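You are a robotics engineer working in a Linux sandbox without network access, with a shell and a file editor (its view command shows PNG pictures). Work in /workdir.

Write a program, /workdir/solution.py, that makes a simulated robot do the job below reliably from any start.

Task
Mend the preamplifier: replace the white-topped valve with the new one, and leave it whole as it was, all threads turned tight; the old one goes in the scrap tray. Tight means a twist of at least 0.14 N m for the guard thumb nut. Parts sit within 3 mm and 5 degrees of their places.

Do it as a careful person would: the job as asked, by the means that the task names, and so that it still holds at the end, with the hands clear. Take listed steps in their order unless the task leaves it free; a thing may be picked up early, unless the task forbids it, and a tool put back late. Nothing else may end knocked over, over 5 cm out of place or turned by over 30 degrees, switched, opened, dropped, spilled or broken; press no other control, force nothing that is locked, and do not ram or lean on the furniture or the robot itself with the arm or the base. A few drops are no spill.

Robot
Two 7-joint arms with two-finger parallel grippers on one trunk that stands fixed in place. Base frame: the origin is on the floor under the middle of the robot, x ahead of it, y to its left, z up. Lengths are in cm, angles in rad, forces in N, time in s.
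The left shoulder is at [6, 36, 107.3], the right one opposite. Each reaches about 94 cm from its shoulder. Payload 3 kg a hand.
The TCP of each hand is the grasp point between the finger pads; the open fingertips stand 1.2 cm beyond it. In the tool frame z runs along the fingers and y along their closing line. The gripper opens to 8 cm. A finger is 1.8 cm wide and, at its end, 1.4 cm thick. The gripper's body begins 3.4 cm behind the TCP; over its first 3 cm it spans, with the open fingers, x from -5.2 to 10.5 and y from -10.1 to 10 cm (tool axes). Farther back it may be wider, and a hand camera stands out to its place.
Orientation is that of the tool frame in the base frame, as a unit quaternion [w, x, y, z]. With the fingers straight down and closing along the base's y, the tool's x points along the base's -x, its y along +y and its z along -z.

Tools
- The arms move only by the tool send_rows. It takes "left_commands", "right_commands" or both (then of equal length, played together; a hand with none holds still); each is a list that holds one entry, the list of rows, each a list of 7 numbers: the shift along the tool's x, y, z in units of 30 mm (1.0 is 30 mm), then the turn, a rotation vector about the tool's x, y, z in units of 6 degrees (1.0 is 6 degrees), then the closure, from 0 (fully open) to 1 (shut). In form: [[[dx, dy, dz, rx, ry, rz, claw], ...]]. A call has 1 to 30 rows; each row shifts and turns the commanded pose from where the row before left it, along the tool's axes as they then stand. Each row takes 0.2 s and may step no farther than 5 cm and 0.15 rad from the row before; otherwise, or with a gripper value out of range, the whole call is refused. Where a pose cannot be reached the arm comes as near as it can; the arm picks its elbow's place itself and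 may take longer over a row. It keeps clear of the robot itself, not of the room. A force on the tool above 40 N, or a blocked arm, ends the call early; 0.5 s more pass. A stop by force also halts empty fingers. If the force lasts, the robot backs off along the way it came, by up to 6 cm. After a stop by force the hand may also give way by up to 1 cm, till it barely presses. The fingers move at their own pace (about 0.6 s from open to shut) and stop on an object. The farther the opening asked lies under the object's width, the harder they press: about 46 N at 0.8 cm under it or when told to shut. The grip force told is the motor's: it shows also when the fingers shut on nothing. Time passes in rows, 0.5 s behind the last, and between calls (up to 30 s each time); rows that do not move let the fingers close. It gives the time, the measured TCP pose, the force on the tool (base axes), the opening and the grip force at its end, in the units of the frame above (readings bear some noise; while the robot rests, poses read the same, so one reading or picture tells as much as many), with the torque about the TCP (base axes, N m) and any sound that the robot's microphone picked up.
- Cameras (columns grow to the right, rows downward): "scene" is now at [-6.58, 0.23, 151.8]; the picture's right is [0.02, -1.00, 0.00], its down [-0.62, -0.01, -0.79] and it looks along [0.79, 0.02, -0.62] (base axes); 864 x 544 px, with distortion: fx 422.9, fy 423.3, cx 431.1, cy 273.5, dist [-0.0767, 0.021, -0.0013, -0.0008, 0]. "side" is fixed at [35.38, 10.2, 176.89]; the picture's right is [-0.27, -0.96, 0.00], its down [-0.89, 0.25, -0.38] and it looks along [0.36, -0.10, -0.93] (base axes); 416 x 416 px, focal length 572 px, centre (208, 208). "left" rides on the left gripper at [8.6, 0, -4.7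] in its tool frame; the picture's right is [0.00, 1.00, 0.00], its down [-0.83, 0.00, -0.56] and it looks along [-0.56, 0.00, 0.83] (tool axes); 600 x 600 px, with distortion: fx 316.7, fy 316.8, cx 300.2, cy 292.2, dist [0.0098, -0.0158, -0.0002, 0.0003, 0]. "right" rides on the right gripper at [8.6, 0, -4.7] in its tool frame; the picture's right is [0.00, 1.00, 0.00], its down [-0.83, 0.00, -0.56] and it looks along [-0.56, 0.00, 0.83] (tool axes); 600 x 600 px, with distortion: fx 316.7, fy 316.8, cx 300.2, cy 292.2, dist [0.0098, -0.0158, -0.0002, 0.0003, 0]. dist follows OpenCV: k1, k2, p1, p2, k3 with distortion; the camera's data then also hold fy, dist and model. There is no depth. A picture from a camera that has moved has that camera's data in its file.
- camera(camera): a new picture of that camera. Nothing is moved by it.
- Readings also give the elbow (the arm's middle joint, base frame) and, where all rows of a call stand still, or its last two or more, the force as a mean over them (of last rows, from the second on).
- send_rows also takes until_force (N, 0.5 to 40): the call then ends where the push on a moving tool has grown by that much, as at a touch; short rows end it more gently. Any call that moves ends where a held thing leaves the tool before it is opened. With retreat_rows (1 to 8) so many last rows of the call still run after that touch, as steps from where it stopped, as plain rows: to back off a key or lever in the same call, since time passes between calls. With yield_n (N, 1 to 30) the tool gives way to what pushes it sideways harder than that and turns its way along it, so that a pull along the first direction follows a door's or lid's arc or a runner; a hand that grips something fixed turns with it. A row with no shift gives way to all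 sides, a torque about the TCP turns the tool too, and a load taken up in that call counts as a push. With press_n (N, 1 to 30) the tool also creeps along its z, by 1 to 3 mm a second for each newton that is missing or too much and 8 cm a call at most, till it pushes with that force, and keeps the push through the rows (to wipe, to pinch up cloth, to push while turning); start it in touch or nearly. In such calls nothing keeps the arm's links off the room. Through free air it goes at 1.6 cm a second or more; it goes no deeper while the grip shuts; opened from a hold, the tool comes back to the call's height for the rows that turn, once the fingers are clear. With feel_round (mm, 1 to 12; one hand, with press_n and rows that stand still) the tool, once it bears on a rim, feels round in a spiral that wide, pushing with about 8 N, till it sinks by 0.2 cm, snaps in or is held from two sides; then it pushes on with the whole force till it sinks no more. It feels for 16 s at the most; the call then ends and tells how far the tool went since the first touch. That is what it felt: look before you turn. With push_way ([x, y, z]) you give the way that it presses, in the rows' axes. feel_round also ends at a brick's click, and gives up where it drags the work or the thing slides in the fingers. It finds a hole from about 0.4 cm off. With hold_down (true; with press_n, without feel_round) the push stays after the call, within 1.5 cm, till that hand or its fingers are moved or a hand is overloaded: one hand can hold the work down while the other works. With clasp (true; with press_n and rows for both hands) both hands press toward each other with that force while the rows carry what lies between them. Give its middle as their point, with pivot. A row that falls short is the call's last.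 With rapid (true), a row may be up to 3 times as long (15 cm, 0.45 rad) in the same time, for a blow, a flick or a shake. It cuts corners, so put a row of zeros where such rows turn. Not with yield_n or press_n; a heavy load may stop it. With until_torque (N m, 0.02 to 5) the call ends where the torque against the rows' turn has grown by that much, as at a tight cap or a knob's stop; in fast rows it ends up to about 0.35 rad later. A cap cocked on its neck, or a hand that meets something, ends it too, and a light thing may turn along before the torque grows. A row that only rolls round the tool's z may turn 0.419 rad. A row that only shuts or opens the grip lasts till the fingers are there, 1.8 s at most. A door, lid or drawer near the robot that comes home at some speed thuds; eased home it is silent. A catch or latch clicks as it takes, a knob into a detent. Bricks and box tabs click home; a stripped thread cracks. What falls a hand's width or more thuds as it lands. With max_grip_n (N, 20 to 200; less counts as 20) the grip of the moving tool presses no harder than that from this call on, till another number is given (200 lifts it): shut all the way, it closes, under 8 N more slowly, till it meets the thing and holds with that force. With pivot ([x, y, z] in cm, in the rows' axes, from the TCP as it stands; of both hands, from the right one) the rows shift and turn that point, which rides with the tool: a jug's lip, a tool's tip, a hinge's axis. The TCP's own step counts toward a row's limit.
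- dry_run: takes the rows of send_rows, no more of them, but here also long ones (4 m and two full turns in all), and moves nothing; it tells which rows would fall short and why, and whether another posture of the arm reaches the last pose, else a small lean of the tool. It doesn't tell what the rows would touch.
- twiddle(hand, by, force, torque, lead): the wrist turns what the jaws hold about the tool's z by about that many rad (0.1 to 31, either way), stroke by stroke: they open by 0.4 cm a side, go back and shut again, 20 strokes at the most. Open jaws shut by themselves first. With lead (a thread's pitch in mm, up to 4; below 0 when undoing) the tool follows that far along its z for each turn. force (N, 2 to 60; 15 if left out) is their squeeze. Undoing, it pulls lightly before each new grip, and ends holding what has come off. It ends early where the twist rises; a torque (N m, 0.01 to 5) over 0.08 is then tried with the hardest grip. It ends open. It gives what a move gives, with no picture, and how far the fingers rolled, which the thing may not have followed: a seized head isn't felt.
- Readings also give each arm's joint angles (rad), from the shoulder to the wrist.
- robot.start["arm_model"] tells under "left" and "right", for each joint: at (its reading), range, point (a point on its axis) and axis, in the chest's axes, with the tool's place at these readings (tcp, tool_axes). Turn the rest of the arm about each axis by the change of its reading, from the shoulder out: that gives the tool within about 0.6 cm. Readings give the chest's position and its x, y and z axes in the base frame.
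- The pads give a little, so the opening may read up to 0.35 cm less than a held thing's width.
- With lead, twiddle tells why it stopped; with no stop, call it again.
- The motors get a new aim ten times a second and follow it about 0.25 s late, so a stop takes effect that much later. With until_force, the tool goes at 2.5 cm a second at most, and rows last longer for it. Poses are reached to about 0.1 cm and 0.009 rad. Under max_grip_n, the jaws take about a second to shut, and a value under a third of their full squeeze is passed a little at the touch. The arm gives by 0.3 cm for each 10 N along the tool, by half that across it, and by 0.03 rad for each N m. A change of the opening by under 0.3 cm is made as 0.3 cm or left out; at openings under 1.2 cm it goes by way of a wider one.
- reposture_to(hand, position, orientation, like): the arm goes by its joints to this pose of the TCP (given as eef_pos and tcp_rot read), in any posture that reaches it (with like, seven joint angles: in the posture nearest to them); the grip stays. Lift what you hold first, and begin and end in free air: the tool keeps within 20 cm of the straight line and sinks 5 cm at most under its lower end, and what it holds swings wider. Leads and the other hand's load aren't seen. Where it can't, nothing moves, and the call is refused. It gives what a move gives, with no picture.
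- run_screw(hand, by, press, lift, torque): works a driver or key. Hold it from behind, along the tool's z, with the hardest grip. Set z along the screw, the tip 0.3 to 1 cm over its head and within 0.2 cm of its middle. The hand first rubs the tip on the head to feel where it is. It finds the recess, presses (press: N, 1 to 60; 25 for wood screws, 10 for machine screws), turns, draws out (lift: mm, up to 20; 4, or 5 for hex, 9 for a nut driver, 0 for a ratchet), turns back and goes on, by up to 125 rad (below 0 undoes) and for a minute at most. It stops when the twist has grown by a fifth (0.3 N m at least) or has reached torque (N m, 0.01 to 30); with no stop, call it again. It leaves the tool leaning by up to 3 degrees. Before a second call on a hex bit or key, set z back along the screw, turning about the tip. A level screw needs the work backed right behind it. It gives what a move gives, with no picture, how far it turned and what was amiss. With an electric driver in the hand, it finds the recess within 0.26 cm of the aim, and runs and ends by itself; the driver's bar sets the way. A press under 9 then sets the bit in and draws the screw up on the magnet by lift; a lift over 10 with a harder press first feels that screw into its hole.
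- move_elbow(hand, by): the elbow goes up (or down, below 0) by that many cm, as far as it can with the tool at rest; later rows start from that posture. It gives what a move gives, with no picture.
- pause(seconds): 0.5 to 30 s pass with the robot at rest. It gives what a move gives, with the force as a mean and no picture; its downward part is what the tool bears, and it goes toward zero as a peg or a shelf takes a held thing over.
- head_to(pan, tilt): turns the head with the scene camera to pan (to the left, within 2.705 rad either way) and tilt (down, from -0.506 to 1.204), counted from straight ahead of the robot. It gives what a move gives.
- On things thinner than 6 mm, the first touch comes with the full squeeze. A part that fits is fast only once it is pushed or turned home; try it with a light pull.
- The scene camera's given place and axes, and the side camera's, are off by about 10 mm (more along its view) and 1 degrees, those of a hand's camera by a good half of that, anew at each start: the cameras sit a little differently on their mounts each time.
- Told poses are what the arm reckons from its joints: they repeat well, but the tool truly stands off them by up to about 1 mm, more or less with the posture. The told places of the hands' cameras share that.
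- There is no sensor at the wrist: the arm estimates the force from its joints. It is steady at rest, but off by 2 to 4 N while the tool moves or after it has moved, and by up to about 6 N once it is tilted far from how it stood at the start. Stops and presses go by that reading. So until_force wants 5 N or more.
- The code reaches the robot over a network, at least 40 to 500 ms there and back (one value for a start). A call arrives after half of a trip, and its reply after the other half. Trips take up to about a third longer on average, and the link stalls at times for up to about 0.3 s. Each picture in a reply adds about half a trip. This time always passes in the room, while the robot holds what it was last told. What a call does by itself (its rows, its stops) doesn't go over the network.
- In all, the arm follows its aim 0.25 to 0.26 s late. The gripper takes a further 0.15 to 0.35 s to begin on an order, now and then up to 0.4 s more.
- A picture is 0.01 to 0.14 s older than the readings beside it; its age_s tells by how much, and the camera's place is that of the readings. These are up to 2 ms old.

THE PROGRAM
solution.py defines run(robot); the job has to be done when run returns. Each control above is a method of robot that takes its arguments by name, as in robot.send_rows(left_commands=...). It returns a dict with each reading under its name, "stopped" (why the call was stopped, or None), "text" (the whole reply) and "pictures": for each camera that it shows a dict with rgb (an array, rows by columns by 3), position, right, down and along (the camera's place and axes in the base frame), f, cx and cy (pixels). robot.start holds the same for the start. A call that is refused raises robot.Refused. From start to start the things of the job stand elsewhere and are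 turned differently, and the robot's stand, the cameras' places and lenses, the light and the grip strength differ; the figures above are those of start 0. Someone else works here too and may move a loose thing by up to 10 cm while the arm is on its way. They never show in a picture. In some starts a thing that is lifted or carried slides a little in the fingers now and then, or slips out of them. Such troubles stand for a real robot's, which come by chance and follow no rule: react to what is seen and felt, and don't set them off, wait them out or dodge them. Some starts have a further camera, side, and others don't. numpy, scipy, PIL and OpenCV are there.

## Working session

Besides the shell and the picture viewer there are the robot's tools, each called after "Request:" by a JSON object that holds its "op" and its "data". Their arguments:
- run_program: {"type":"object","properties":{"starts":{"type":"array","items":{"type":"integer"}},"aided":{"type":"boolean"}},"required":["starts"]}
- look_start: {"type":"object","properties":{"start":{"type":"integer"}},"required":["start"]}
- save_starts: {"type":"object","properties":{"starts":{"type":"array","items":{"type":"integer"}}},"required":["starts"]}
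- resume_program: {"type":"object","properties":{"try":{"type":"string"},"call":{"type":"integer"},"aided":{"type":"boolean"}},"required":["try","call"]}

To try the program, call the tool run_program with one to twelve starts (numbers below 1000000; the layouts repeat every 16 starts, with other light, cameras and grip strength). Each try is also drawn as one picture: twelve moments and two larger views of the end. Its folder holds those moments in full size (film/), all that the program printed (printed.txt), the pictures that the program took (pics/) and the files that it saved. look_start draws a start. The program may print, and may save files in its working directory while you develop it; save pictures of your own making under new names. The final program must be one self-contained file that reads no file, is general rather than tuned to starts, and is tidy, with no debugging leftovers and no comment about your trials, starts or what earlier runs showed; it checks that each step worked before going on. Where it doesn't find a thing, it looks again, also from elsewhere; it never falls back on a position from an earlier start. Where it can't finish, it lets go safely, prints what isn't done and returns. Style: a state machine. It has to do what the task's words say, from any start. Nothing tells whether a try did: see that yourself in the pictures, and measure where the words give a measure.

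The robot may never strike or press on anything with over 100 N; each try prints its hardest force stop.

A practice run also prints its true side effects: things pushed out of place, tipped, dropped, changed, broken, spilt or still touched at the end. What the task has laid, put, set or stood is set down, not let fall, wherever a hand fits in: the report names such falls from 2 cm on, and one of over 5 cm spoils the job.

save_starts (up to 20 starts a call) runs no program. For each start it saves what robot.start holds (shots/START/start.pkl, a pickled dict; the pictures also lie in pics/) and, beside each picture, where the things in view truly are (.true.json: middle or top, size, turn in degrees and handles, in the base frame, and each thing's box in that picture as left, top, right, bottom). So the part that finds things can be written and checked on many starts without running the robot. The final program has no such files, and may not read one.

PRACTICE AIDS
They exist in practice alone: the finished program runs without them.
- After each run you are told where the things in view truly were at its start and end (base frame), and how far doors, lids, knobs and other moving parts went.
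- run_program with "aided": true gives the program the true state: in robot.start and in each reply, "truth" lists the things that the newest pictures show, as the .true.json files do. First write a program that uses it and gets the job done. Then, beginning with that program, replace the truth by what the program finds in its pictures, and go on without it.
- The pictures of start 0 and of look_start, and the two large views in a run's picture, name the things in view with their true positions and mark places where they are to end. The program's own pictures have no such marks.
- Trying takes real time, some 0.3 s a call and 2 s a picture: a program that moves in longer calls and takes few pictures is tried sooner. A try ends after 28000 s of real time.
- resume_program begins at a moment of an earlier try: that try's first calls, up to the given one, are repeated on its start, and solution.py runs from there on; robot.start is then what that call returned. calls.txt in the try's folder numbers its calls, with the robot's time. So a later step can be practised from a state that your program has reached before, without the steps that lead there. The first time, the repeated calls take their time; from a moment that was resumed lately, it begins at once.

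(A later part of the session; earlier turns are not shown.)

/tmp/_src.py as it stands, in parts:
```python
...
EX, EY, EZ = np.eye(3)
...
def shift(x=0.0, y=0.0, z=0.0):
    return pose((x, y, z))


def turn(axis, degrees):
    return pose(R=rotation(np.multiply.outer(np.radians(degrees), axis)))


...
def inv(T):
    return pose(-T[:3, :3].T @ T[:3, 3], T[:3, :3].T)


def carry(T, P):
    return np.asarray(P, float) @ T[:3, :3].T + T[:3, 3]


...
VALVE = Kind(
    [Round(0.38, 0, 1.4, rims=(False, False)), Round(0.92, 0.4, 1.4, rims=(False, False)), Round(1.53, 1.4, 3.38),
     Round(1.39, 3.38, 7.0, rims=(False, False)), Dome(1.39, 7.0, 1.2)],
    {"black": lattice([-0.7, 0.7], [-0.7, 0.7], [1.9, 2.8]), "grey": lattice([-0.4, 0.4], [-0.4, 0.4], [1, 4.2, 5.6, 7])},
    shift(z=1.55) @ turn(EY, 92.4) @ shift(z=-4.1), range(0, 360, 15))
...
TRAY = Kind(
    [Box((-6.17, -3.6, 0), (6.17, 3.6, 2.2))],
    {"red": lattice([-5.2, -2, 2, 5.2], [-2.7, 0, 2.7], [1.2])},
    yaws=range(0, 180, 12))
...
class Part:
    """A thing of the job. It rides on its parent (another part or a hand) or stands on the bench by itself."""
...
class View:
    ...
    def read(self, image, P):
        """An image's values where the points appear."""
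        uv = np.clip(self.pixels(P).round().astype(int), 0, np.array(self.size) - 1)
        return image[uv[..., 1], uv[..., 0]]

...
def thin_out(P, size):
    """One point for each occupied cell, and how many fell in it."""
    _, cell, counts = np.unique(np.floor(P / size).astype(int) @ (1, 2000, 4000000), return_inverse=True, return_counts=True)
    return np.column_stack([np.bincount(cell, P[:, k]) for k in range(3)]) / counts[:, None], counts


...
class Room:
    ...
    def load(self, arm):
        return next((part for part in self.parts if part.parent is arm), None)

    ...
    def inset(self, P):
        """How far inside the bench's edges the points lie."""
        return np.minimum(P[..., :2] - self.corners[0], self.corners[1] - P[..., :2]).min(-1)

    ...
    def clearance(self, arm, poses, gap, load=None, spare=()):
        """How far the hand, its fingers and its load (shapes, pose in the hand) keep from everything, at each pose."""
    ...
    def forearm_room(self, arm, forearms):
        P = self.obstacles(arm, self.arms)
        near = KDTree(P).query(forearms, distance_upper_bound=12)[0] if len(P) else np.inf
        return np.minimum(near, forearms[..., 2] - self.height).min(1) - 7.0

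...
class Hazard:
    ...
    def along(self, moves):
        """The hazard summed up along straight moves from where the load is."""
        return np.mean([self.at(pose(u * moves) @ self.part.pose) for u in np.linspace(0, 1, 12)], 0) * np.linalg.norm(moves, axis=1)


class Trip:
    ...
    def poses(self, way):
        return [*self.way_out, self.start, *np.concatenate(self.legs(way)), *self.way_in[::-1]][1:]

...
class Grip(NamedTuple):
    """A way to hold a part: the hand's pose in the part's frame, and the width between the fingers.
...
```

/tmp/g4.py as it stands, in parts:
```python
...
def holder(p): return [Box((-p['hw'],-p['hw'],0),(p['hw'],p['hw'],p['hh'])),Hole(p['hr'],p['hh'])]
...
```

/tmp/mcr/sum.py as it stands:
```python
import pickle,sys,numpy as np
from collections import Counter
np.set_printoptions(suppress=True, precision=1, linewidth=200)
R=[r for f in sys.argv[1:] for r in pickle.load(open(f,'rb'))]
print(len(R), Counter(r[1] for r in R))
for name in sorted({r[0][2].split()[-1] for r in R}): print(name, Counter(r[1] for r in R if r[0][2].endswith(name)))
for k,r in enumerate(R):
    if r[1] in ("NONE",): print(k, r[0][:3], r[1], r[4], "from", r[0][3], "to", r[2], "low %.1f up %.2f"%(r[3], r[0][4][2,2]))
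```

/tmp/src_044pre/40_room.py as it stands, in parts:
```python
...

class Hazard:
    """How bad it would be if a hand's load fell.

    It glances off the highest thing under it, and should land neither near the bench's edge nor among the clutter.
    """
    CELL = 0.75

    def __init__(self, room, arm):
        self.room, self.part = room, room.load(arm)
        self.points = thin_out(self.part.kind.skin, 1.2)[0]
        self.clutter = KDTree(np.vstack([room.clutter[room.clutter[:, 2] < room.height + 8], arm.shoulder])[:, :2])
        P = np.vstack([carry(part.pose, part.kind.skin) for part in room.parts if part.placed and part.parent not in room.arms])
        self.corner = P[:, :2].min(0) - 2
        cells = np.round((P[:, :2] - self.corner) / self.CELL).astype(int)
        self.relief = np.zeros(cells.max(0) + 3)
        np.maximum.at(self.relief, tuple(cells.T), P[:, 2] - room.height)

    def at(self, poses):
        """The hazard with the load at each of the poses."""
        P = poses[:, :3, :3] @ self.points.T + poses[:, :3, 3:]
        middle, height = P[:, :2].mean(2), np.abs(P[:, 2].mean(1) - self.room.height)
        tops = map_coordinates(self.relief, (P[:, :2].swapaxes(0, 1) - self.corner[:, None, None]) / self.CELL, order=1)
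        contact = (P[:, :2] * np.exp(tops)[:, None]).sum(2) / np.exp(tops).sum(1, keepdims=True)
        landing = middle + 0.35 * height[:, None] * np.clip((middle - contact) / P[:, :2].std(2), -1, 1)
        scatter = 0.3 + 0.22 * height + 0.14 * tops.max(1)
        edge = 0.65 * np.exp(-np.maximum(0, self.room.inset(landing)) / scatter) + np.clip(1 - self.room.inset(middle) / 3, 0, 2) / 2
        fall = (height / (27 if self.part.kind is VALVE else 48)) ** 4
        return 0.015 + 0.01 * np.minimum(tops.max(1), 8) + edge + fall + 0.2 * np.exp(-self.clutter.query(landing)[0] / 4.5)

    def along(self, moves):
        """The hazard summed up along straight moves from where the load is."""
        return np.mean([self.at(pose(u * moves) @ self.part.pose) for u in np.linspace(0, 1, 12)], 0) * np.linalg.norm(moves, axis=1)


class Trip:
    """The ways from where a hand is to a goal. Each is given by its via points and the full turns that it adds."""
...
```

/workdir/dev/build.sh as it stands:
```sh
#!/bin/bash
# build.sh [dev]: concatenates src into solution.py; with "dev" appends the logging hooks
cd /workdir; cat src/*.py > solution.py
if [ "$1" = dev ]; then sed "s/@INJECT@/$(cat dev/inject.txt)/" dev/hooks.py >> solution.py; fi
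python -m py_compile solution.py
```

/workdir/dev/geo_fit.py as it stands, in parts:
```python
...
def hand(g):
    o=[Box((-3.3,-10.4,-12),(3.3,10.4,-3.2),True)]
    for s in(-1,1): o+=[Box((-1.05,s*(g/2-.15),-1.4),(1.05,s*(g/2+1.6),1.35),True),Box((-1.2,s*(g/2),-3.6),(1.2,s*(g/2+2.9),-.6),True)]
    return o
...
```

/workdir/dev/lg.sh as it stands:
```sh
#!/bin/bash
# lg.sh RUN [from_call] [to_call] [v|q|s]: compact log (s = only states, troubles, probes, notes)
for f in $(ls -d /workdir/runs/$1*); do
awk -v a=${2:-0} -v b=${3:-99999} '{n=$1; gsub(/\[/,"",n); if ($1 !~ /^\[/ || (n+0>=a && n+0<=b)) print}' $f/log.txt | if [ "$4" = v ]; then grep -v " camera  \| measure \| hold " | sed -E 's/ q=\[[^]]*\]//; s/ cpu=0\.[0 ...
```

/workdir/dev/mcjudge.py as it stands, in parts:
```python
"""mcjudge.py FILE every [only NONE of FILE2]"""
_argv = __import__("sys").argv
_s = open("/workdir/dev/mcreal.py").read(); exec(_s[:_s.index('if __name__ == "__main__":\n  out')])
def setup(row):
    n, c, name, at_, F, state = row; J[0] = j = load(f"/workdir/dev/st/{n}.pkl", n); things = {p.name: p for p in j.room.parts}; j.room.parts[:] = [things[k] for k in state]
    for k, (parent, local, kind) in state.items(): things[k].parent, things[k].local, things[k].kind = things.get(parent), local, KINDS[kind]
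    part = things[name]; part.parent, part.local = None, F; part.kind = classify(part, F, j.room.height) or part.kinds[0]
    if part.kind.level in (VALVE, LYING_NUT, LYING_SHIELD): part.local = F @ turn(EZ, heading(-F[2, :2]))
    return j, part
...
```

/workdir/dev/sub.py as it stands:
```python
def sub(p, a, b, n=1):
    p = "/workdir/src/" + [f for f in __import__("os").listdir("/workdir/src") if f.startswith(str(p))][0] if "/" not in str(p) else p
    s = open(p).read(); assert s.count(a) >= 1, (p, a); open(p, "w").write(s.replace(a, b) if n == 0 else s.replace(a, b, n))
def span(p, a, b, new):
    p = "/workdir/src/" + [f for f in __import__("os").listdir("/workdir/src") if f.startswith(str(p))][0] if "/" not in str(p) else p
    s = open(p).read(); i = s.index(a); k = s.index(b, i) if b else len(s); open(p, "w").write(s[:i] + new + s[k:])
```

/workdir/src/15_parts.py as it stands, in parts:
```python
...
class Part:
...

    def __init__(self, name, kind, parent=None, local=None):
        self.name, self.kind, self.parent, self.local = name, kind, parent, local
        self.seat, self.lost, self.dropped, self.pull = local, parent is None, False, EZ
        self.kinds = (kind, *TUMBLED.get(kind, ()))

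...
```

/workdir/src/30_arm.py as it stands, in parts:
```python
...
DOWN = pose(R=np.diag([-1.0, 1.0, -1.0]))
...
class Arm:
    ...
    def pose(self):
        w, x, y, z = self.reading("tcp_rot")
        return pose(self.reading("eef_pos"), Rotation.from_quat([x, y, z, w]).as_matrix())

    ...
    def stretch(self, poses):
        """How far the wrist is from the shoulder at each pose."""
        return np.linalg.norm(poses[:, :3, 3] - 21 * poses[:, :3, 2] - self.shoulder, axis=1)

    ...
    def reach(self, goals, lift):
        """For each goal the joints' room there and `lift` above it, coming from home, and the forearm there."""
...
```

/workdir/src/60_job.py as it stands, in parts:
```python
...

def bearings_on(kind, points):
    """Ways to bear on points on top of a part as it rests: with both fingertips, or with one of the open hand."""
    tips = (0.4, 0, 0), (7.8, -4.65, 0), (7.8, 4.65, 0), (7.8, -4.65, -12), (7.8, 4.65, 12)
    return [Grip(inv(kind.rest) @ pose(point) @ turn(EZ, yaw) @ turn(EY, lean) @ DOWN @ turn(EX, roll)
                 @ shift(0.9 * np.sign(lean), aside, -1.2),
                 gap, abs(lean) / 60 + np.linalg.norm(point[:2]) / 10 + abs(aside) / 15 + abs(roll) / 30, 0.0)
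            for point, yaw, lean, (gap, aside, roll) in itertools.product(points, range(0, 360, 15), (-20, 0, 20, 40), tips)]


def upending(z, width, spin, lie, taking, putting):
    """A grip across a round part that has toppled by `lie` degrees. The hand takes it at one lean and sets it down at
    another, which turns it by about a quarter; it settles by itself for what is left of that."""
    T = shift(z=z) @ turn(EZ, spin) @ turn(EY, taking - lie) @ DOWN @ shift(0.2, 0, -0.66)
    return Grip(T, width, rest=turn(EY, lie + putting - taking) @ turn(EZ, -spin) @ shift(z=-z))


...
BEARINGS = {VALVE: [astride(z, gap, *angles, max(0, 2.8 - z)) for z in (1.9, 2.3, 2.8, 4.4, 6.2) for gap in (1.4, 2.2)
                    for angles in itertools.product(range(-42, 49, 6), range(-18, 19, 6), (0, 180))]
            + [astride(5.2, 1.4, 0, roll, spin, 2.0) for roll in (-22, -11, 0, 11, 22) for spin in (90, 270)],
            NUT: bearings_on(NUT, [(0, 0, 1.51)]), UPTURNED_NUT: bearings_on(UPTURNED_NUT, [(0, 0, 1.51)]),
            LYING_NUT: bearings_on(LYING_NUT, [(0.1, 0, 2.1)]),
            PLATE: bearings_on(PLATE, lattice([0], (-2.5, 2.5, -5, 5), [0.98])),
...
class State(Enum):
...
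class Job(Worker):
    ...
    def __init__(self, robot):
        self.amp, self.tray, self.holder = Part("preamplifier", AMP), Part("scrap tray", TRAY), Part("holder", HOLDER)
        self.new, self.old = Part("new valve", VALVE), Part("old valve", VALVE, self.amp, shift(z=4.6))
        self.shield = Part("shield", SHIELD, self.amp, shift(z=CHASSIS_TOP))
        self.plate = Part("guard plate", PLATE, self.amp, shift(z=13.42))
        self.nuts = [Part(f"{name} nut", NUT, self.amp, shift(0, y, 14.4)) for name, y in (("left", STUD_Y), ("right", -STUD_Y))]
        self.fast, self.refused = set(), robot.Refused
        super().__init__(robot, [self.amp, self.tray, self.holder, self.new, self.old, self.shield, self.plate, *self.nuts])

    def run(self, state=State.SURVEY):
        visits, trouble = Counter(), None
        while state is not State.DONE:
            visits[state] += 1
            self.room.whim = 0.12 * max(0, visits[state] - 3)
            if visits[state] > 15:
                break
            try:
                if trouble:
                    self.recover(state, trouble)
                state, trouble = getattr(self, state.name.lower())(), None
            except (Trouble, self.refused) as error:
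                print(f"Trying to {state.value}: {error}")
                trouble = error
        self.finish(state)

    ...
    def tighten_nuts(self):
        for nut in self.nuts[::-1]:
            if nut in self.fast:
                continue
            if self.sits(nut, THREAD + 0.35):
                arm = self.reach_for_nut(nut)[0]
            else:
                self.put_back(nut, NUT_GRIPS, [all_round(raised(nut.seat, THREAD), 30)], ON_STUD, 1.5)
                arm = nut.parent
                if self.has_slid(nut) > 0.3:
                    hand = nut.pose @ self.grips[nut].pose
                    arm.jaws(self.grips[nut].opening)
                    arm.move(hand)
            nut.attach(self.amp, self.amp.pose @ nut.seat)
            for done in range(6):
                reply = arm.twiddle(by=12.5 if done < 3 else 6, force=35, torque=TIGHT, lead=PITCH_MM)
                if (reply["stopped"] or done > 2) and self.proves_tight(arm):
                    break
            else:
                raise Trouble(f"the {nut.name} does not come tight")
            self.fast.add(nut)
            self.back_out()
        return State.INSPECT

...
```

```bash
cd /workdir && python - <<'E'
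exec(open("dev/sub.py").read())
span(60, "def bearings_on(", "def upending(", '''def bearings_on(kind, points):
    """Ways to bear on points on top of a part as it rests: with both fingertips, or with one of the open hand."""
    ways = itertools.product(points, range(0, 360, 15), (-20, 0, 20, 40), ((0.4, 0), (7.8, -4.65), (7.8, 4.65)))
    return [Grip(inv(kind.rest) @ pose(point) @ turn(EZ, yaw) @ turn(EY, lean) @ DOWN
                 @ shift(0.9 * np.sign(lean), aside, -1.2),
                 gap, abs(lean) / 60 + np.linalg.norm(point[:2]) / 10 + abs(aside) / 15, 0.0)
            for point, yaw, lean, (gap, aside) in ways]


''')
E
export OMP_NUM_THREADS=1; (timeout 570 python dev/mcjudge.py /tmp/mcr/ja.pkl 1 /tmp/mcr/ka.pkl > /tmp/mcr/ja.log 2>&1 &) ; timeout 570 python dev/mcjudge.py /tmp/mcr/jb.pkl 1 /tmp/mcr/kb.pkl > /tmp/mcr/jb.log 2>&1; sleep 20; cat /tmp/mcr/j?.log | tail -n 10;  python /tmp/mcr/sum.py /tmp/mcr/ka.pkl /tmp/mcr/kb.pkl | cut -c1-130 | grep -v "VALVE from\|PROPPED1"
```

```text
89 Counter({'NONE': 42, 'ODD': 38, 'drag': 9})
nut Counter({'NONE': 18, 'drag': 6, 'ODD': 4})
plate Counter({'NONE': 5, 'ODD': 4})
shield Counter({'ODD': 4, 'drag': 3, 'NONE': 3})
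valve Counter({'ODD': 26, 'NONE': 16})
0 (0, 2, 'right nut') NONE UPTURNED_NUT from [  3.  -23.2   9. ] to [  0.4 -24.    1.1] low 0.4 up -1.00
1 (0, 3, 'guard plate') NONE PROPPED0_0 from [ 1.1  6.1 19.5] to [2.7 9.3 3.3] low -0.0 up 0.57
2 (0, 3, 'guard plate') NONE PROPPED0_0 from [ 1.7  8.9 18.4] to [0.3 9.6 3.9] low 0.0 up 0.80
8 (0, 10, 'right nut') NONE UPTURNED_NUT from [  3.2 -23.7  10. ] to [  1.  -21.6   1.1] low 0.4 up -1.00
9 (0, 10, 'right nut') NONE UPTURNED_NUT from [  3.2 -21.2  11.4] to [  2.9 -22.    1.1] low 0.4 up -1.00
10 (0, 11, 'left nut') NONE LYING_NUT from [ 0.7  9.3 17.8] to [8.3 5.8 1. ] low 0.0 up 0.00
15 (4, 2, 'right nut') NONE NUT from [  2.8 -17.1  13.9] to [  3.2 -19.3   1.2] low 0.4 up 1.00
16 (4, 3, 'guard plate') NONE PROPPED0_0 from [ 3.  11.1 17.1] to [-0.1  9.1  3.7] low 0.7 up 0.57
18 (4, 10, 'right nut') NONE NUT from [  2.9 -14.8  14.3] to [ 6.4 -9.1  0.8] low -0.0 up 1.00
19 (4, 10, 'right nut') NONE NUT from [  3.1 -18.6  12. ] to [  0.4 -20.5   1.2] low 0.4 up 1.00
20 (6, 2, 'left nut') NONE LYING_NUT from [-0.2  7.1 18.9] to [-0.2  8.6  1. ] low 0.0 up 0.00
21 (6, 4, 'guard plate') NONE PROPPED0_0 from [ 1.6  3.1 18.4] to [ 6.6 15.4  1.5] low -0.0 up 0.87
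28 (8, 11, 'right nut') NONE UPTURNED_NUT from [ -0.2 -13.5  14. ] to [ 1.6 -9.2  0.7] low -0.0 up -1.00
32 (10, 5, 'shield') NONE LYING_SHIELD from [ 3.5 12.7 22. ] to [11.5  9.7  1.9] low 0.0 up -0.00
36 (12, 2, 'right nut') NONE LYING_NUT from [ 0.9 15.9 14.5] to [10.  22.8  1. ] low 0.0 up 0.00
37 (12, 2, 'right nut') NONE NUT from [ 1.9  7.4 19.7] to [ 5.5 12.6  0.8] low -0.0 up 1.00
49 (5, 2, 'left nut') NONE LYING_NUT from [ 0.9  6.6 18.5] to [6.  9.5 1. ] low 0.0 up 0.00
55 (5, 11, 'right nut') NONE LYING_NUT from [ 1.7 -9.6 17.6] to [ 5.6 -9.2  1. ] low 0.0 up 0.00
65 (9, 3, 'right nut') NONE UPTURNED_NUT from [  4.4 -21.   11.6] to [  3.6 -20.4   1.1] low 0.4 up -1.00
69 (9, 9, 'shield') NONE LYING_SHIELD from [ 1.7 26.  13.5] to [10.6 44.8  1.9] low 0.0 up 0.00
70 (9, 11, 'right nut') NONE UPTURNED_NUT from [  3.6 -20.9  10.3] to [  4.5 -23.1   1.1] low 0.4 up -1.00
74 (11, 2, 'left nut') NONE LYING_NUT from [ 0.4  7.  18.7] to [9.  9.5 1. ] low 0.0 up 0.00
75 (11, 3, 'right nut') NONE LYING_NUT from [ 0.5 -7.7 18.6] to [ 1.3 -8.8  1. ] low 0.0 up 0.00
79 (13, 1, 'left nut') NONE LYING_NUT from [ 0.7  8.7 18.8] to [ 8.3 11.2  1. ] low 0.0 up 0.00
81 (13, 3, 'guard plate') NONE PROPPED0_0 from [ 0.7  7.8 18.6] to [ 2.8 13.6  2.1] low -0.0 up 0.52
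88 (13, 8, 'shield') NONE LYING_SHIELD from [ 0.7 -6.5 28.6] to [9.1 4.4 3.1] low 1.2 up -0.00
```

```bash
cd /workdir && cat > /tmp/t2.py <<'E'
import sys; sys.argv=["x"]
_s=open("/workdir/dev/mcjudge.py").read(); exec(_s[:_s.index('if __name__ == "__main__":\n  rows')].replace('_argv = __import__("sys").argv',''))
R=[r for f in ("/tmp/mcr/ka.pkl","/tmp/mcr/kb.pkl") for r in pickle.load(open(f,'rb'))]
def diag(j, part):
    B=BEARINGS[part.kind.level]; print(part.name, part.middle, part.middle-j.amp.pose[:3,3], "holder", (j.holder.middle-j.amp.pose[:3,3])[:2])
    for arm in j.arms:
        H=part.pose@np.array([b.pose for b in B]); st=arm.stretch(H)<81
        free=np.zeros((2,len(B)))
        for gap in {b.opening for b in B}:
            m=np.array([b.opening==gap for b in B]); free[:,m]=j.room.clearance(arm,H[m],gap,spare=[part,*j.arms])
        ok=(free[0]>0.4)&(free[1]>0.05); room,fore=arm.reach(H,2)
        print("  ",arm.name,"stretch",st.sum(),"hand",(st&(free[0]>.4)).sum(),"fingers",(st&(free[1]>.05)).sum(),"both",(st&ok).sum(),"joints",(st&ok&(room>.13)).sum(),"fore",(st&ok&(room>.13)&(j.room.forearm_room(arm,fore)>.5)).sum(), "best hand %.2f"%(free[0][st&(free[1]>.05)].max() if (st&(free[1]>.05)).any() else -9))
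for k in (18,20,28,36,37,49,55,75,79): diag(*setup(R[k][0]))
j=load("/workdir/runs/043_start123/state_0275.pkl"); n=[p for p in j.nuts if p.parent is None and p.dropped][0]; diag(j,n)
E
OMP_NUM_THREADS=1 python /tmp/t2.py
```

```text
right nut [82.49 -4.17 80.85] [ 6.42 -9.11  0.85] holder [ 2.   13.33]
   left stretch 59 hand 0 fingers 2 both 0 joints 0 fore 0 best hand -1.97
   right stretch 106 hand 0 fingers 4 both 0 joints 0 fore 0 best hand -1.69
left nut [70.94 18.52 81.05] [-0.19  8.62  1.05] holder [ 1.98 16.27]
   left stretch 281 hand 4 fingers 0 both 0 joints 0 fore 0 best hand -9.00
   right stretch 82 hand 0 fingers 0 both 0 joints 0 fore 0 best hand -9.00
right nut [77.66  5.82 80.66] [ 1.6  -9.19  0.66] holder [ 2.91 14.36]
   left stretch 186 hand 3 fingers 17 both 0 joints 0 fore 0 best hand -0.11
   right stretch 102 hand 5 fingers 7 both 0 joints 0 fore 0 best hand -0.11
right nut [86.07 32.87 81.05] [10.02 22.82  1.05] holder [ 1.26 13.77]
   left stretch 159 hand 0 fingers 0 both 0 joints 0 fore 0 best hand -9.00
   right stretch 0 hand 0 fingers 0 both 0 joints 0 fore 0 best hand -9.00
right nut [81.57 22.61 80.85] [ 5.52 12.56  0.85] holder [ 1.26 13.77]
   left stretch 202 hand 0 fingers 115 both 0 joints 0 fore 0 best hand 0.10
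   right stretch 0 hand 0 fingers 0 both 0 joints 0 fore 0 best hand -9.00
left nut [77.13 19.38 81.05] [6.05 9.46 1.05] holder [ 1.02 13.8 ]
   left stretch 255 hand 0 fingers 69 both 0 joints 0 fore 0 best hand -0.04
   right stretch 17 hand 0 fingers 0 both 0 joints 0 fore 0 best hand -9.00
right nut [76.65  0.73 81.05] [ 5.57 -9.2   1.05] holder [ 1.02 13.8 ]
   left stretch 175 hand 1 fingers 9 both 0 joints 0 fore 0 best hand -0.46
   right stretch 165 hand 3 fingers 3 both 0 joints 0 fore 0 best hand -0.46
right nut [62.33  6.15 81.05] [ 1.33 -8.82  1.05] holder [ 4.72 16.69]
   left stretch 288 hand 5 fingers 0 both 0 joints 0 fore 0 best hand -9.00
   right stretch 271 hand 5 fingers 0 both 0 joints 0 fore 0 best hand -9.00
left nut [79.39 26.4  81.05] [ 8.32 11.24  1.05] holder [ 4.4  16.62]
   left stretch 243 hand 0 fingers 61 both 0 joints 0 fore 0 best hand -0.83
   right stretch 0 hand 0 fingers 0 both 0 joints 0 fore 0 best hand -9.00
right nut [68.53  4.58 80.9 ] [  7.5  -10.43   1.05] holder [ 4.66 16.68]
   left stretch 270 hand 2 fingers 165 both 2 joints 2 fore 1 best hand 0.77
   right stretch 232 hand 2 fingers 155 both 2 joints 2 fore 2 best hand 0.77
```

```bash
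cd /workdir && cat dev/resume.txt; sed -n 1,200p dev/hooks.py | cut -c1-220
```

```text
030_start48 192 x_topple.py
030_start54 34
041_start102 34


# ======== dev hooks: logging against the truth, state dumps for resuming
import os, pickle, time, traceback, glob, json
np.set_printoptions(suppress=True, precision=2, linewidth=200)
_log = open("log.txt", "w", buffering=1)
_J, _N, _CPU = [None], [0], [time.process_time()]
TRUE = {"guard plate": ("guard plate", .49), "shield": ("valve shield", 4.33), "left nut": ("guard thumb nut", .75), "right nut": ("guard thumb nut", .75),
        "new valve": ("valve", 4.1), "old valve": ("white-topped valve", 4.1), "holder": ("valve holder", 1.), "scrap tray": ("scrap tray", 1.2)}
def log(*a):
    t = _J[0].arms[0].readings["time_s"] if _J[0] else 0
    print(f"[{_N[0]} {t:.0f}s]", *a, file=_log)
def terr(part, T=None, frame_=None):
    if part.name not in TRUE: return ""
    name, z = TRUE[part.name]; T = part.pose if T is None else T; c = carry(T, (0, 0, z))
    ts = [t for t in _J[0].arms[0].readings.get("truth", []) if t["name"] == name and "centre" in t]
    if not ts: return ""
    t = min(ts, key=lambda t: np.linalg.norm(t["centre"] - c)); e = c - t["centre"]
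    return f"ERR {e if frame_ is None else e @ frame_[:3, :3]} yaw {heading(T[:3, 0]):.1f}/{t['yaw']} tilt {between(T[:3, 2], EZ):.1f}/{t['tilt']}"
def wrap_(cls, name, after=None, before=None):
    f = getattr(cls, name)
    def g(self, *a, **k):
        if before: before(self, *a, **k)
        r = f(self, *a, **k)
        if after: after(self, r, *a, **k)
        return r
    setattr(cls, name, g)
def _call(self, r, tool, **k):
    _N[0] += 1
    extra = [l[:200] for l in r["text"].split("\n") if l.strip() and not l.startswith(("stops so far", "left_", "right_", "chest", "head", "time_s", "truth", "left joints", "right joints"))]
    if tool == "camera": extra = []
    if tool == "twiddle" or "until_torque" in k: extra.append(f"STOPPED={r['stopped']}")
    extra = [e.split("; the commanded")[0].replace("the force on the tool changed by as much as was asked", "TOUCH").replace(f" ({self.name} hand)", "") for e in extra]
    if any(w in e for e in extra for w in ("leant", "blocked", "heard", "left the tool")): log("  NOTE", *extra)
    opts = {a: b for a, b in k.items() if not a.endswith("commands") and a not in ("hand", "camera", "position", "orientation", "like")}
    rows = k.get(self.name + "_commands", [[]])[0]
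    cpu = time.process_time() - _CPU[0]; _CPU[0] += cpu
    log(f"    {self.name[0]} {tool} {len(rows) or ''} {opts or ''} p={self.pose[:3, 3]} yaw={heading(-self.pose[:3, 0]):.1f} lean={between(self.pose[:3, 2], -EZ):.1f} F={self.reading('ft_force')} Mz={self.reading('moment
wrap_(Arm, "call", _call)
def _pre(s, poses, **o): s._pred = s.trace(poses, s.reading("joint angles"))[0] if len(poses) > 7 and not o else None
def _post(s, r, poses, **o):
    if s._pred is not None and not r:
        q = s.reading("joint angles"); e = s.chain.forward(np.array([q, s._pred]))[1][:, 3, 1]
        if np.abs(q - s._pred).max() > 0.25 or abs(e[0] - e[1]) > 2 or s.side * e[0] > s.elbow_room + 1: log(f"  PRED {s.name} dq={q - s._pred} elbow {e} room {s.elbow_room:.0f}")
wrap_(Arm, "play", _post, _pre)
wrap_(Worker, "measure", lambda s, r, views, part, *a, **k: log(f"  measure {part.name} sup={r[1]:.2f} d={r[0][:3, 3] - part.pose[:3, 3]} at {r[0][:3, 3]} {heading(r[0][:3, 0]):.2f}", terr(part, r[0])))
wrap_(Worker, "confirm", lambda s, r, views, part, *a, **k: r is False and log(f"  NOT CONFIRMED {part.name}"))
wrap_(Worker, "seek", lambda s, r, views, part, *a, **k: log(f"  seek {part.name} {r}", *(([k for k, v in KINDS.items() if v is part.kind][0], part.pose[:3, 3], terr(part)) if r else ())))
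wrap_(Worker, "slide", lambda s, r, arm, part, view: log(f"  {'SLIDE' if r.any() else 'hold'} {part.name} move={r} belief", terr(part, None, arm.pose)))
wrap_(Worker, "sink", lambda s, r, part, goal, w: log(f"  sink {part.name} {r} off={(part.pose[:3, 3] - goal[:3, 3])} yaw={heading((inv(goal) @ part.pose)[:3, 0]):.2f}"))
wrap_(Worker, "vantage", lambda s, r, arm, part: apart(r, arm.pose)[0] > 0.1 and log(f"  vantage {part.name} {(r[:3, 3] - arm.pose[:3, 3])}"))
wrap_(Room, "wriggle", lambda s, r, arm: log(f"  WRIGGLE {arm.name} {apart(arm.pose, r[-1])}"))
wrap_(Arm, "press", lambda s, r, force, rows, *a, **o: o and log(f"  felt round {s.readings['text'].split('first touch: ')[-1][:22].split(chr(10))[0]}"))
wrap_(Worker, "choose", lambda s, r, part, *a, **k: log(f"  choose {part.name}", r and (r[0].name, r[1].pose[:3, 3], r[1].pose[:3, 2])))
wrap_(Worker, "let_go", before=lambda s, part, parent, T, lift: log(f"  let go {part.name} {part.pose[:3, 3]}", None if T is None else T[:3, 3]))
wrap_(Job, "calibrate", lambda s, r, views, sp: log(f"  calibrated n={len(views)} amp {s.amp.pose[:3, 3]} {heading(s.amp.pose[:3, 0]):.2f} fix {views[0].camera.fix[:3, 3]} {np.degrees(rotvec(views[0].camera.fix))}", terr
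wrap_(Job, "find_stripe", lambda s, r, arm: log(f"  stripe {r}", terr(s.new)))
wrap_(Job, "recover", before=lambda s, state, trouble: log(f"TROUBLE {state.name}: {trouble}"))
_fit = fit
def fit(views, bodies, about, spread, *a, **k):
    r = _fit(views, bodies, about, spread, *a, **k)
    if _state[0] is State.INSPECT and tuple(spread) == (0.1, 0.1, 0.3, 0, 0, 0): log(f"  inspect sup={r[1]:.2f} move={r[0][:3, 3]}")
    return r
wrap_(Job, "find_amp", lambda s, r: log(f"  found amp {s.amp.pose[:3, 3]}"))
wrap_(Job, "proves_tight", lambda s, r, arm: log(f"  proves_tight {r}"))
wrap_(Job, "tray_is_filled", lambda s, r: log(f"  tray filled {r}"))
wrap_(Worker, "look_below", lambda s, r, part, seats: log(f"  look_below {part.name} -> {part.parent and part.parent.name}", [(t["centre"], t["yaw"], t["tilt"]) for t in s.arms[0].readings.get("truth", []) if t["name"] =
_stripe = stripe
def stripe(view, T, others):
    r = _stripe(view, T, others); log(f"  stripe? cam yaw {heading(-view.hand[:3, 0]):.0f}", r[0] and f"{wrap(r[0] + heading(T[:3, 0]) - 180):.1f} facing {r[1]:.2f}"); return r
KINDS = {**{k: v for k, v in globals().items() if isinstance(v, Kind)}, **{f"PROPPED{i}_{n}": k for i, ks in enumerate(PROPPED.values()) for n, k in enumerate(ks)}}
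GRIPS_ = lambda: {f"{k}": v for k, v in globals().items() if isinstance(v, Grip)}
def dump(s, state, **more):
    ref = lambda p: None if p is None else p.name
    parts = [s.amp, s.tray, s.holder, s.new, s.old, s.shield, s.plate, *s.nuts]
    d = dict(state=state, parts={p.name: (ref(p.parent), p.local, p.lost, [k for k, v in KINDS.items() if v is p.kind][0], p in s.room.parts, p in s.fast, p.dropped) for p in parts},
             room=(s.room.height, s.room.corners, s.room.wood, s.room.clutter), cams=[(a.camera.fix, a.camera.wood, a.claw) for a in s.arms], model=s.arms[0].readings["arm_model"],
             grips={p.name: tuple(g) for p, g in s.grips.items()}, call=_N[0])
    if more: d.update(more); d["room"] = (*d["room"][:2], d["room"][2].astype(np.float32), d["room"][3].astype(np.float32))
    pickle.dump(d, open(f"{'view' if more else 'state'}_{_N[0]:04d}.pkl", "wb"))
def _pic(arm, v):
    p = dict(arm.readings["pictures"][arm.name]); p["rgb"] = cv2.imencode(".png", np.ascontiguousarray(p["rgb"]))[1]
    dump(_J[0], "", pic=p, arm=arm.name, readings={k: v for k, v in arm.readings.items() if k != "pictures"})
wrap_(Arm, "picture", _pic)
for st in list(State)[:-1]:
    wrap_(Job, st.name.lower(), before=lambda s, st=st: (log(f"STATE {st.name}"), dump(s, st.name)))
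_INJ = @INJECT@; _done = set(); _follow = Arm.follow; _state = [None]; _rng = np.random.default_rng(int(time.time() * 1000) % 2**31)
def follow(s, poses):
    part = _J[0].room.load(s)
    if part and (_state[0], part.name) not in _done and len(poses) > 6:
        _done.add((_state[0], part.name))
        if _rng.random() < _INJ.get(part.name.split()[-1], 0):
            k = int(_rng.integers(1, len(poses) - 3)); _follow(s, poses[:k])
            s.claw = 1 - (s.gap + 1.2) / 8; s.play(poses[k:k + 3]); log(f"INJECT drop {part.name} near {part.middle - _J[0].amp.pose[:3, 3]}"); s.jaws(0)
            raise Trouble("injected drop")
    _follow(s, poses)
Arm.follow = follow
for st in list(State)[:-1]:
    wrap_(Job, st.name.lower(), before=lambda s, st=st: _state.__setitem__(0, st))
wrap_(Worker, "drag", before=lambda s, part, *a: log(f"  DRAG {part.name} at {part.middle - s.amp.pose[:3, 3]}"))
class Gone(BaseException): pass
def _gone(s, r, part, seats):
    for t in s.arms[0].readings.get("truth", []):
        if t["name"] == TRUE[part.name][0] and t.get("centre", [0, 0, 99])[2] < 70: log("GONE", t["name"], t["centre"]); raise Gone
wrap_(Worker, "look_below", _gone)
wrap_(Worker, "rate_seat", lambda s, r, views, part, seat: log(f"  seat {part.name} {seat.local[:3, 3]} {r[0]:.2f}"))
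def restore(robot, d):
    j = Job(robot); parts = {p.name: p for p in j.room.parts}; things = {**parts, **{a.name: a for a in j.arms}, None: None}
    for n, (parent, local, lost, kind, there, tight, *dropped) in d["parts"].items():
        p = parts[n]; p.parent, p.local, p.lost, p.kind = things[parent], local, lost, KINDS[kind]
        if not there: j.room.parts.remove(p)
        if tight: j.fast.add(p)
        p.dropped = any(dropped)
    j.room.height, j.room.corners, j.room.wood, j.room.clutter = d["room"]
    for arm in j.arms if j.room.corners is not None else (): arm.elbow_room = max(abs(arm.shoulder[1]) + 9, (arm.side * j.room.corners[:, 1]).max() - 9.5)
    for a, c in zip(j.arms, d["cams"]): a.camera.fix, a.camera.wood, a.claw = c
    j.grips = {parts[n]: next((v for v in GRIPS_().values() if np.allclose(v.pose, g[0])), Grip(*g)) for n, g in d["grips"].items()}
    return j
def run(robot):
    try:
        if "arm_model" not in robot.start or robot.start["time_s"] > 1:
            for line in open("/workdir/dev/resume.txt").read().strip().split("\n"):
                run_, call, *code = line.split(" ", 2); folder = glob.glob(f"/workdir/runs/{run_}*")[0]
                when = [float(l.split()[1]) for l in open(folder + "/calls.txt") if l.split()[0] == call][0]
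                if abs(when - robot.start["time_s"]) < 0.11: break
            d = pickle.load(open(f"{folder}/state_{int(call):04d}.pkl", "rb"))
            robot.start["arm_model"] = d["model"]; _N[0] = d["call"]
            _J[0] = j = restore(robot, d)
            if code: exec(open("/workdir/dev/" + code[0]).read(), {**globals(), "j": j})
            j.run(State[d["state"]])
        else:
            _J[0] = Job(robot); _J[0].run()
    except Gone: print("GONE")
    except Exception:
        traceback.print_exc(file=_log); raise
```

```bash
cd /workdir && python - <<'E'
exec(open("dev/sub.py").read())
span(40, "class Hazard:", "    def along(self", '''class Hazard:
    """How bad it would be if a hand's load fell.

    It glances off the highest thing under it, and should land neither near the bench's edge nor among the clutter,
    nor in the tray unless it is scrap.
    """
    CELL = 0.75

    def __init__(self, room, arm):
        self.room, self.part = room, room.load(arm)
        self.points = thin_out(self.part.kind.skin, 1.2)[0]
        standing = [part for part in room.parts if part.placed and part.parent not in room.arms]
        traps = [carry(part.pose, TRAY.tints["red"]) for part in standing if part.kind is TRAY and not self.part.scrap]
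        self.traps = KDTree(np.vstack([room.clutter[room.clutter[:, 2] < room.height + 8], *traps, arm.shoulder])[:, :2])
        P = np.vstack([carry(part.pose, part.kind.skin) for part in standing])
        self.corner = P[:, :2].min(0) - 2
        cells = np.round((P[:, :2] - self.corner) / self.CELL).astype(int)
        self.relief = np.zeros(cells.max(0) + 3)
        np.maximum.at(self.relief, tuple(cells.T), P[:, 2] - room.height)

    def at(self, poses):
        """The hazard with the load at each of the poses."""
        P = poses[:, :3, :3] @ self.points.T + poses[:, :3, 3:]
        P, height = P[:, :2], np.abs(P[:, 2].mean(1) - self.room.height)
        tops = map_coordinates(self.relief, (P.swapaxes(0, 1) - self.corner[:, None, None]) / self.CELL, order=1)
        middle, contact = P.mean(2), (P * np.exp(tops)[:, None]).sum(2) / np.exp(tops).sum(1, keepdims=True)
        landing = middle + 0.35 * height[:, None] * np.clip((middle - contact) / P.std(2), -1, 1)
        scatter = 0.3 + 0.22 * height + 0.14 * tops.max(1)
        edge = 0.65 * np.exp(-np.maximum(0, self.room.inset(landing)) / scatter)
        overhang = np.clip(1 - self.room.inset(middle) / 3, 0, 2) / 2
        trap = 0.2 * np.exp(-self.traps.query(landing)[0] / 4.5)
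        fall = (height / (27 if self.part.kind is VALVE else 48)) ** 4
        return 0.015 + 0.01 * np.minimum(tops.max(1), 8) + edge + overhang + trap + fall

''')
sub(15, '''    def __init__(self, name, kind, parent=None, local=None):
        self.name, self.kind, self.parent, self.local = name, kind, parent, local
''', '''    def __init__(self, name, kind, parent=None, local=None, scrap=False):
        self.name, self.kind, self.parent, self.local, self.scrap = name, kind, parent, local, scrap
''')
sub(60, '''Part("old valve", VALVE, self.amp, shift(z=4.6))''', '''Part("old valve", VALVE, self.amp, shift(z=4.6), scrap=True)''')
sub(60, '''        for nut in self.nuts[::-1]:
            if nut in self.fast:
                continue
''', '''        for nut in sorted(self.nuts[::-1], key=lambda nut: (nut.parent not in self.arms, self.tries[nut] // 5)):
            if nut in self.fast:
                continue
            self.tries[nut] += 1
''')
sub(60, '''        self.fast, self.refused = set(), robot.Refused
''', '''        self.fast, self.tries, self.refused = set(), Counter(), robot.Refused
''')
sub(60, '''        visits, trouble = Counter(), None
        while state is not State.DONE:
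            visits[state] += 1
            self.room.whim = 0.12 * max(0, visits[state] - 3)
            if visits[state] > 15:
''', '''        trouble = None
        while state is not State.DONE:
            self.tries[state] += 1
            self.room.whim = 0.12 * max(0, self.tries[state] - 3)
            if self.tries[state] > 15:
''')
E
grep -n "hazard\|Hazard\|\.clutter\.query" dev/plan.py | head; echo "043_start123 275" >> dev/resume.txt; ./dev/build.sh dev; dev/lg.sh 043_start123 262 280 s | cut -c1-200 | tail -n 30
```

```text
76:if "Hazard" not in globals():
78:    _t = open("/workdir/src/40_room.py").read(); exec(_t[_t.index("class Hazard"):_t.index("class Trip")])
79:HZ = Hazard
[267 939s] seat right nut [ 0. -5.6 14.4] 0.19
[267 939s] seat right nut [ 0. -5.6 14.9] 0.20
[267 939s] seat right nut [ 0. -5.6 15.5] 0.16
[271 947s] look_below right nut -> None []
[271 947s] seek right nut True LYING_NUT [68.52 3.76 80.9 ] 
[275 956s] seek right nut True LYING_NUT [68.5 3.73 80.9 ] 
[275 956s] STATE TIGHTEN_NUTS
[275 956s] DRAG right nut at [ 7.5 -10.43 1.05]
[275 956s] TROUBLE TIGHTEN_NUTS: the right nut can't be reached
[280 980s] STATE TIGHTEN_NUTS
[280 980s] DRAG right nut at [ 7.34 -10.47 1.05]
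[280 980s] TROUBLE TIGHTEN_NUTS: the right nut can't be reached
```

Request:
{"op": "resume_program", "data": {"try": "runs/043_start123", "call": 275, "aided": true}}

```text
start 123: the program ran to its end; ended at 1489 s after 122 calls; force stops 0; side effects: none; picture: runs/044_start123/film.png
truly, at the start (base frame, cm): guard plate middle [61.1, 15.0, 93.9], turned -90.0 degrees; valve middle [57.0, 34.7, 81.5], turned -49.0 degrees; valve shield middle [61.1, 15.0, 88.8], turned -90.0 degrees; guard thumb nut middle [61.1, 20.6, 95.1], turned -90.0 degrees; guard thumb nut middle [61.1, 9.4, 95.1], turned -90.0 degrees; white-topped valve middle [61.1, 15.0, 88.7], turned -90.0 degrees; scrap tray top [64.0, -20.1, 80.4], turned -67.0 degrees; pencil middle [82.3, -13.4, 88.9], turned -29.0 degrees; scrap tray middle [64.0, -20.1, 81.2], turned -67.0 degrees; pen middle [82.6, -16.5, 87.5], turned 29.0 degrees; pen middle [84.9, -17.8, 87.5], turned 91.0 degrees; marker pen middle [85.3, -13.3, 87.1], turned 17.0 degrees; pencil middle [87.8, -16.6, 88.9], turned 150.0 degrees; pen middle [87.5, -13.6, 87.5], turned -152.0 degrees; pen pot middle [85.0, -15.0, 84.9], turned -90.0 degrees; valve holder middle [65.8, 31.7, 81.0], turned -103.0 degrees
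truly, at the end (base frame, cm): guard plate middle [61.0, 15.1, 93.9], turned -90.0 degrees; valve middle [61.0, 15.0, 88.7], turned -88.0 degrees; valve shield middle [61.0, 15.0, 88.8], turned -94.0 degrees; guard thumb nut middle [61.0, 20.6, 95.1], turned -48.0 degrees; guard thumb nut middle [60.9, 9.4, 95.1], turned 90.0 degrees; white-topped valve middle [63.7, -20.0, 81.9], turned 26.0 degrees; scrap tray top [64.0, -20.1, 80.4], turned -67.0 degrees; valve holder middle [65.8, 31.7, 81.0], turned -103.0 degrees; valve preamplifier middle [62.1, 15.0, 87.7], turned -90.0 degrees; scrap tray middle [64.0, -20.1, 81.2], turned -67.0 degrees
truly, parts that move: top sideboard drawer slides from 0 (shut) to 308 (open) mm: 0 at the start, 0 to 0 on the way, 0 at the end; left sideboard door turns from 0 (shut) to 108 (open) degrees: 0 at the start, 0 to 0 on the way, 0 at the end
Trying to tighten the thumb nuts: the right nut had to be drawn out
Trying to tighten the thumb nuts: the right nut had to be laid down anew
Trying to tighten the thumb nuts: the right nut had to be laid down anew
The preamplifier is mended.
```

```bash
cd /workdir && cp -r src /tmp/src_pretidy && awk 'length > 120 {print substr(FILENAME,5,2)":"FNR":"$0}' src/*.py
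```

```text
10:99:    """The signed distance from a solid, given how far points lie beyond its faces in directions square to each other."""
10:129:        return outside(*(np.maximum(lo - P[..., k], P[..., k] - hi) for k, (lo, hi) in enumerate(zip(self.lo, self.hi))))
10:196:        return self.centre + np.vstack([circle((0, 0, np.sin(a)), np.cos(a), step)[0] for a in (0.5, 1.0, 1.4)]) * self.size
15:5:    """One sort of part: its shapes, points inside it by their tint, how it rests on the bench, and the yaws to look for.
15:19:        return [Kind(self.shapes, self.tints, resting(turn(axis, angle) @ self.rest, self.skin), range(0, 360, 15), self)
15:57:    [Box((-2.18, -6.8, 0), (2.18, 6.8, 0.98)), Hole(1.19, 0.98), Hole(0.33, 0.98, y=-STUD_Y), Hole(0.33, 0.98, y=STUD_Y)],
15:70:    {"black": lattice([-0.7, 0.7], [-0.7, 0.7], [1.9, 2.8]), "grey": lattice([-0.4, 0.4], [-0.4, 0.4], [1, 4.2, 5.6, 7])},
20:15:        self.K = np.array([[picture["f"], 0, picture["cx"]], [0, picture.get("fy", picture["f"]), picture["cy"]], [0, 0, 1]])
20:19:        rgb = cv2.remap(np.ascontiguousarray(picture["rgb"], np.float32), *maps, cv2.INTER_CUBIC, borderMode=cv2.BORDER_REPLICATE)
20:49:                 "dark": grey * above(-light, 0.3, 0.3), "black": np.maximum(grey * above(-light, 0.6, 0.4), above(-light, 0.9, 0.4)),
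20:62:        inside = (uv > border).all(-1) & (uv < np.array(self.size) - border).all(-1) & (carry(inv(self.eye), P)[..., 2] > 1)
20:117:    """How steeply the colour changes along each normal, in half-pixel steps from -width to width; more so in the dark."""
20:120:        at = (uv[:, None] + along[:, None] * normals[:, None] + off * normals[:, None, ::-1] * (-1, 1)).astype(np.float32)
20:121:        profile = profile + cv2.remap(view.rgb, at[..., 0], at[..., 1], cv2.INTER_LINEAR, borderMode=cv2.BORDER_REPLICATE) / 3
20:249:    ridge = (light - np.maximum(np.roll(light, 10), np.roll(light, -10))) * ((facing > 0.45) & view.shows(P, others).all(0))
30:67:            miss = np.hstack([(goals[:, :3, 3] - T[:, :3, 3]) / 30, np.cross(T[:, :3, :3], goals[:, :3, :3], axis=1).sum(2) / 2])
30:153:                                                 rotation(u * tilt) @ self.home[:3, :3] @ rotation(u * spin[:, None] * EZ)))
30:174:            stopped = self.call("send_rows", **{f"{self.name}_commands": [rows[first:first + 30]]}, **options)["stopped"]
40:8:    _, cell, counts = np.unique(np.floor(P / size).astype(int) @ (1, 2000, 4000000), return_inverse=True, return_counts=True)
40:159:            best = (free.min(0) + 0.3 * free.sum(0) + 0.1 * steps[:, 2] - 1.5 * np.maximum(0, arm.stretch(trials) - 78.5)).argmax()
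40:170:            trials = poses[-1] @ twist(dice.uniform(-1, 1, (150, 6)) * np.repeat((1.0, 0.06), 3) * np.sign(np.arange(150))[:, None])
40:174:                     + np.minimum(self.forearm_room(arm, forearms), 3) + np.minimum(arm.elbow_room - 3 - arm.side * forearms[:, 0, 1], 0))
40:193:        self.traps = KDTree(np.vstack([room.clutter[room.clutter[:, 2] < room.height + 8], *traps, arm.shoulder])[:, :2])
40:216:        return np.mean([self.at(pose(u * moves) @ self.part.pose) for u in np.linspace(0, 1, 12)], 0) * np.linalg.norm(moves, axis=1)
40:234:            c, d = (np.r_[p[:2] + back * unit(self.arm.shoulder[:2] - p[:2]), min(max(a[2], b[2]) + up, 126)] for p in (a, b))
40:279:            new = [np.interp(near, range(len(points)), column) for column in points.T] + dice.normal(0, scatter, 4) * (0.7, 0.7, 1, 0.03)
50:35:        self.low, self.high = np.array([(0, 0, -45, -roll, -0.5, 0.1, -skew, -0.4), (0, 1, 80, roll, 0.5, 0.85, skew, 0.4)])
50:154:            poses.append(pose(target) @ lean @ turn(EZ, yaw + aside) @ DOWN @ pose(-carry(MOUNT, (0, 0, far + farther))))
50:165:        """A pose a short straight move away from which the camera sees enough of a part past the fingers and their load."""
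50:175:        margins = np.array([free - 1.5, room - 0.1, self.room.forearm_room(arm, forearms), arm.elbow_room - arm.side * forearms[:, 0, 1]])
50:193:        alike = resemblance(views, part.kind, part.pose, self.room.bodies([part, *riders]), [rider.body for rider in riders])
50:211:        places = places[np.linalg.norm((places - part.middle)[:, :2], axis=1) < radius if radius else self.room.vacant(places)]
50:213:        find = lambda kind: (kind, *search(views, kind, places, others, carried, 12 if part.dropped and not kind.propped else 7))
50:244:                target = centre + (0, dy, 0) if not (yaw and lost) else lost[0] * (1, 1, 0) + (0, dy / 4, self.room.height)
50:279:            rating, T, seat = max(((*self.rate_seat(views, part, seat), seat) for seat in seats), key=lambda found: found[0])
50:337:            rating[rows] = self.room.ease(arm, hands, opening, lift, [part, self.other(arm)], joint_room).reshape(len(rows), -1)
50:341:        """How easily a part could be taken in the best of the ways (an arm and its grips), were it at each of the poses."""
50:342:        return np.max([self.rate(arm, part, poses, [grip], 4)[0] - grip.cost for arm, grips in ways for grip in grips], 0)
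50:371:                varied[:, 1:] = np.clip(dice.normal(varied, scatter * (pinch.high - pinch.low)), pinch.low, pinch.high)[:, 1:]
50:383:        merit = np.minimum(tightest, 0.4) + (0.05 * np.minimum(hand, 2.5) - [0.15 * grip.cost for grip in grips]) * np.clip(tightest / 0.2, 0.2, 1)
50:390:        """Brings the open fingers round a part. Where they come near the bench, they feel for it and keep just off it."""
50:454:        rating = self.room.ease(arm, hands, self.grips[part].opening, lift, [self.other(arm)], joint_room) - costs - 0.002 * turning
50:472:        costs = (0.2 * np.tile(Hazard(self.room, arm).along(places + 6 * EZ - part.middle), 12) - np.minimum(free, 4) / 2 - np.minimum(inset, 4.5) / 3
50:473:                 + sum(np.maximum(0, room - np.linalg.norm((goals[:, :3, 3] - p)[:, :2], axis=1)) / 3 for p, room in keep_from))
50:477:            goal = self.best_goal(part, raised(goals[some], 0.15), 4, costs[some] - (merit(goals[some]) if merit else 0))
50:498:        if len(under) > 10 and view.tint("wood", under, lambda image: cv2.dilate(image, np.ones((13, 13)))).mean() < 0.8:
50:567:        """How to bear on a part and where to draw it, such that one of the grips gains room: (rating, bearing, move)."""
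50:577:        room = [self.room.clearance(arm, pose(moves) @ part.pose @ grip.pose, grip.opening, spare=spare) for grip in grips]
50:581:        rating = np.min([self.rate(arm, part, pose(u * moves) @ part.pose, bearings, 2) for u in shares[::2]], 0) / 2 + 2 * gain
60:61:            UPTURNED_NUT: [upending(0.5, 2.05, spin, 180, *leans) for spin in range(0, 360, 30) for leans in ((52, -20), (-20, 52))],
60:95:        self.nuts = [Part(f"{name} nut", NUT, self.amp, shift(0, y, 14.4)) for name, y in (("left", STUD_Y), ("right", -STUD_Y))]
60:97:        super().__init__(robot, [self.amp, self.tray, self.holder, self.new, self.old, self.shield, self.plate, *self.nuts])
60:119:            return [seat for seat in (Seat(self.holder, IN_HOLDER), Seat(self.amp, self.old.seat)) if seat.base not in taken]
60:125:            others = [(raised(part.seat, THREAD), Seat._field_defaults["play"]), (raised(part.seat, 1.1), (0.3, 0.3, 0.1, 8, 8, 0))]
60:185:        if part and self.room.inset(part.middle) > 2 and arm.feel(raised(arm.pose, self.room.height - arm.pose[2, 3]), 0.4):
60:203:                places = lattice(np.arange(0, 45, 0.5), np.arange(-35, 35, 0.5), [0]) + (*arm.pose[:2, 3], self.room.height)
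60:231:            for yaw, tilt, roll, far in ((0, 25, 0, 23), (70, 0, 0, 18), (0, 0, -20, 23), (-70, 0, 0, 18), (-130, 0, 0, 23)):
60:232:                views.append(self.gaze(arm, carry(self.amp.pose, (1, 0, 9)), yaw * arm.side, far, tilt, roll * arm.side))
60:269:        meetings = np.concatenate([pose(places) @ turn(EY, -lean) @ turn(EX, -tilt * upper.side) @ turn(EZ, 90 * upper.side)
60:307:        self.park(valve, [(self.holder.middle, 9)], lambda goals: self.suit(valve, goals, ways) - np.abs(goals[:, 1, 2]) / 2)
60:391:        """Looks round the valve in the holder till two views agree on its stripe, and turns its model's -x side to that."""
60:455:                if not any("come off" in arm.twiddle(by=-12.5, force=20, torque=0.5, lead=-PITCH_MM)["text"] for _ in range(6)):
60:488:        """Fetches a part and lowers it onto the first of the lists of seats that can be reached. It stays in the hand."""
```

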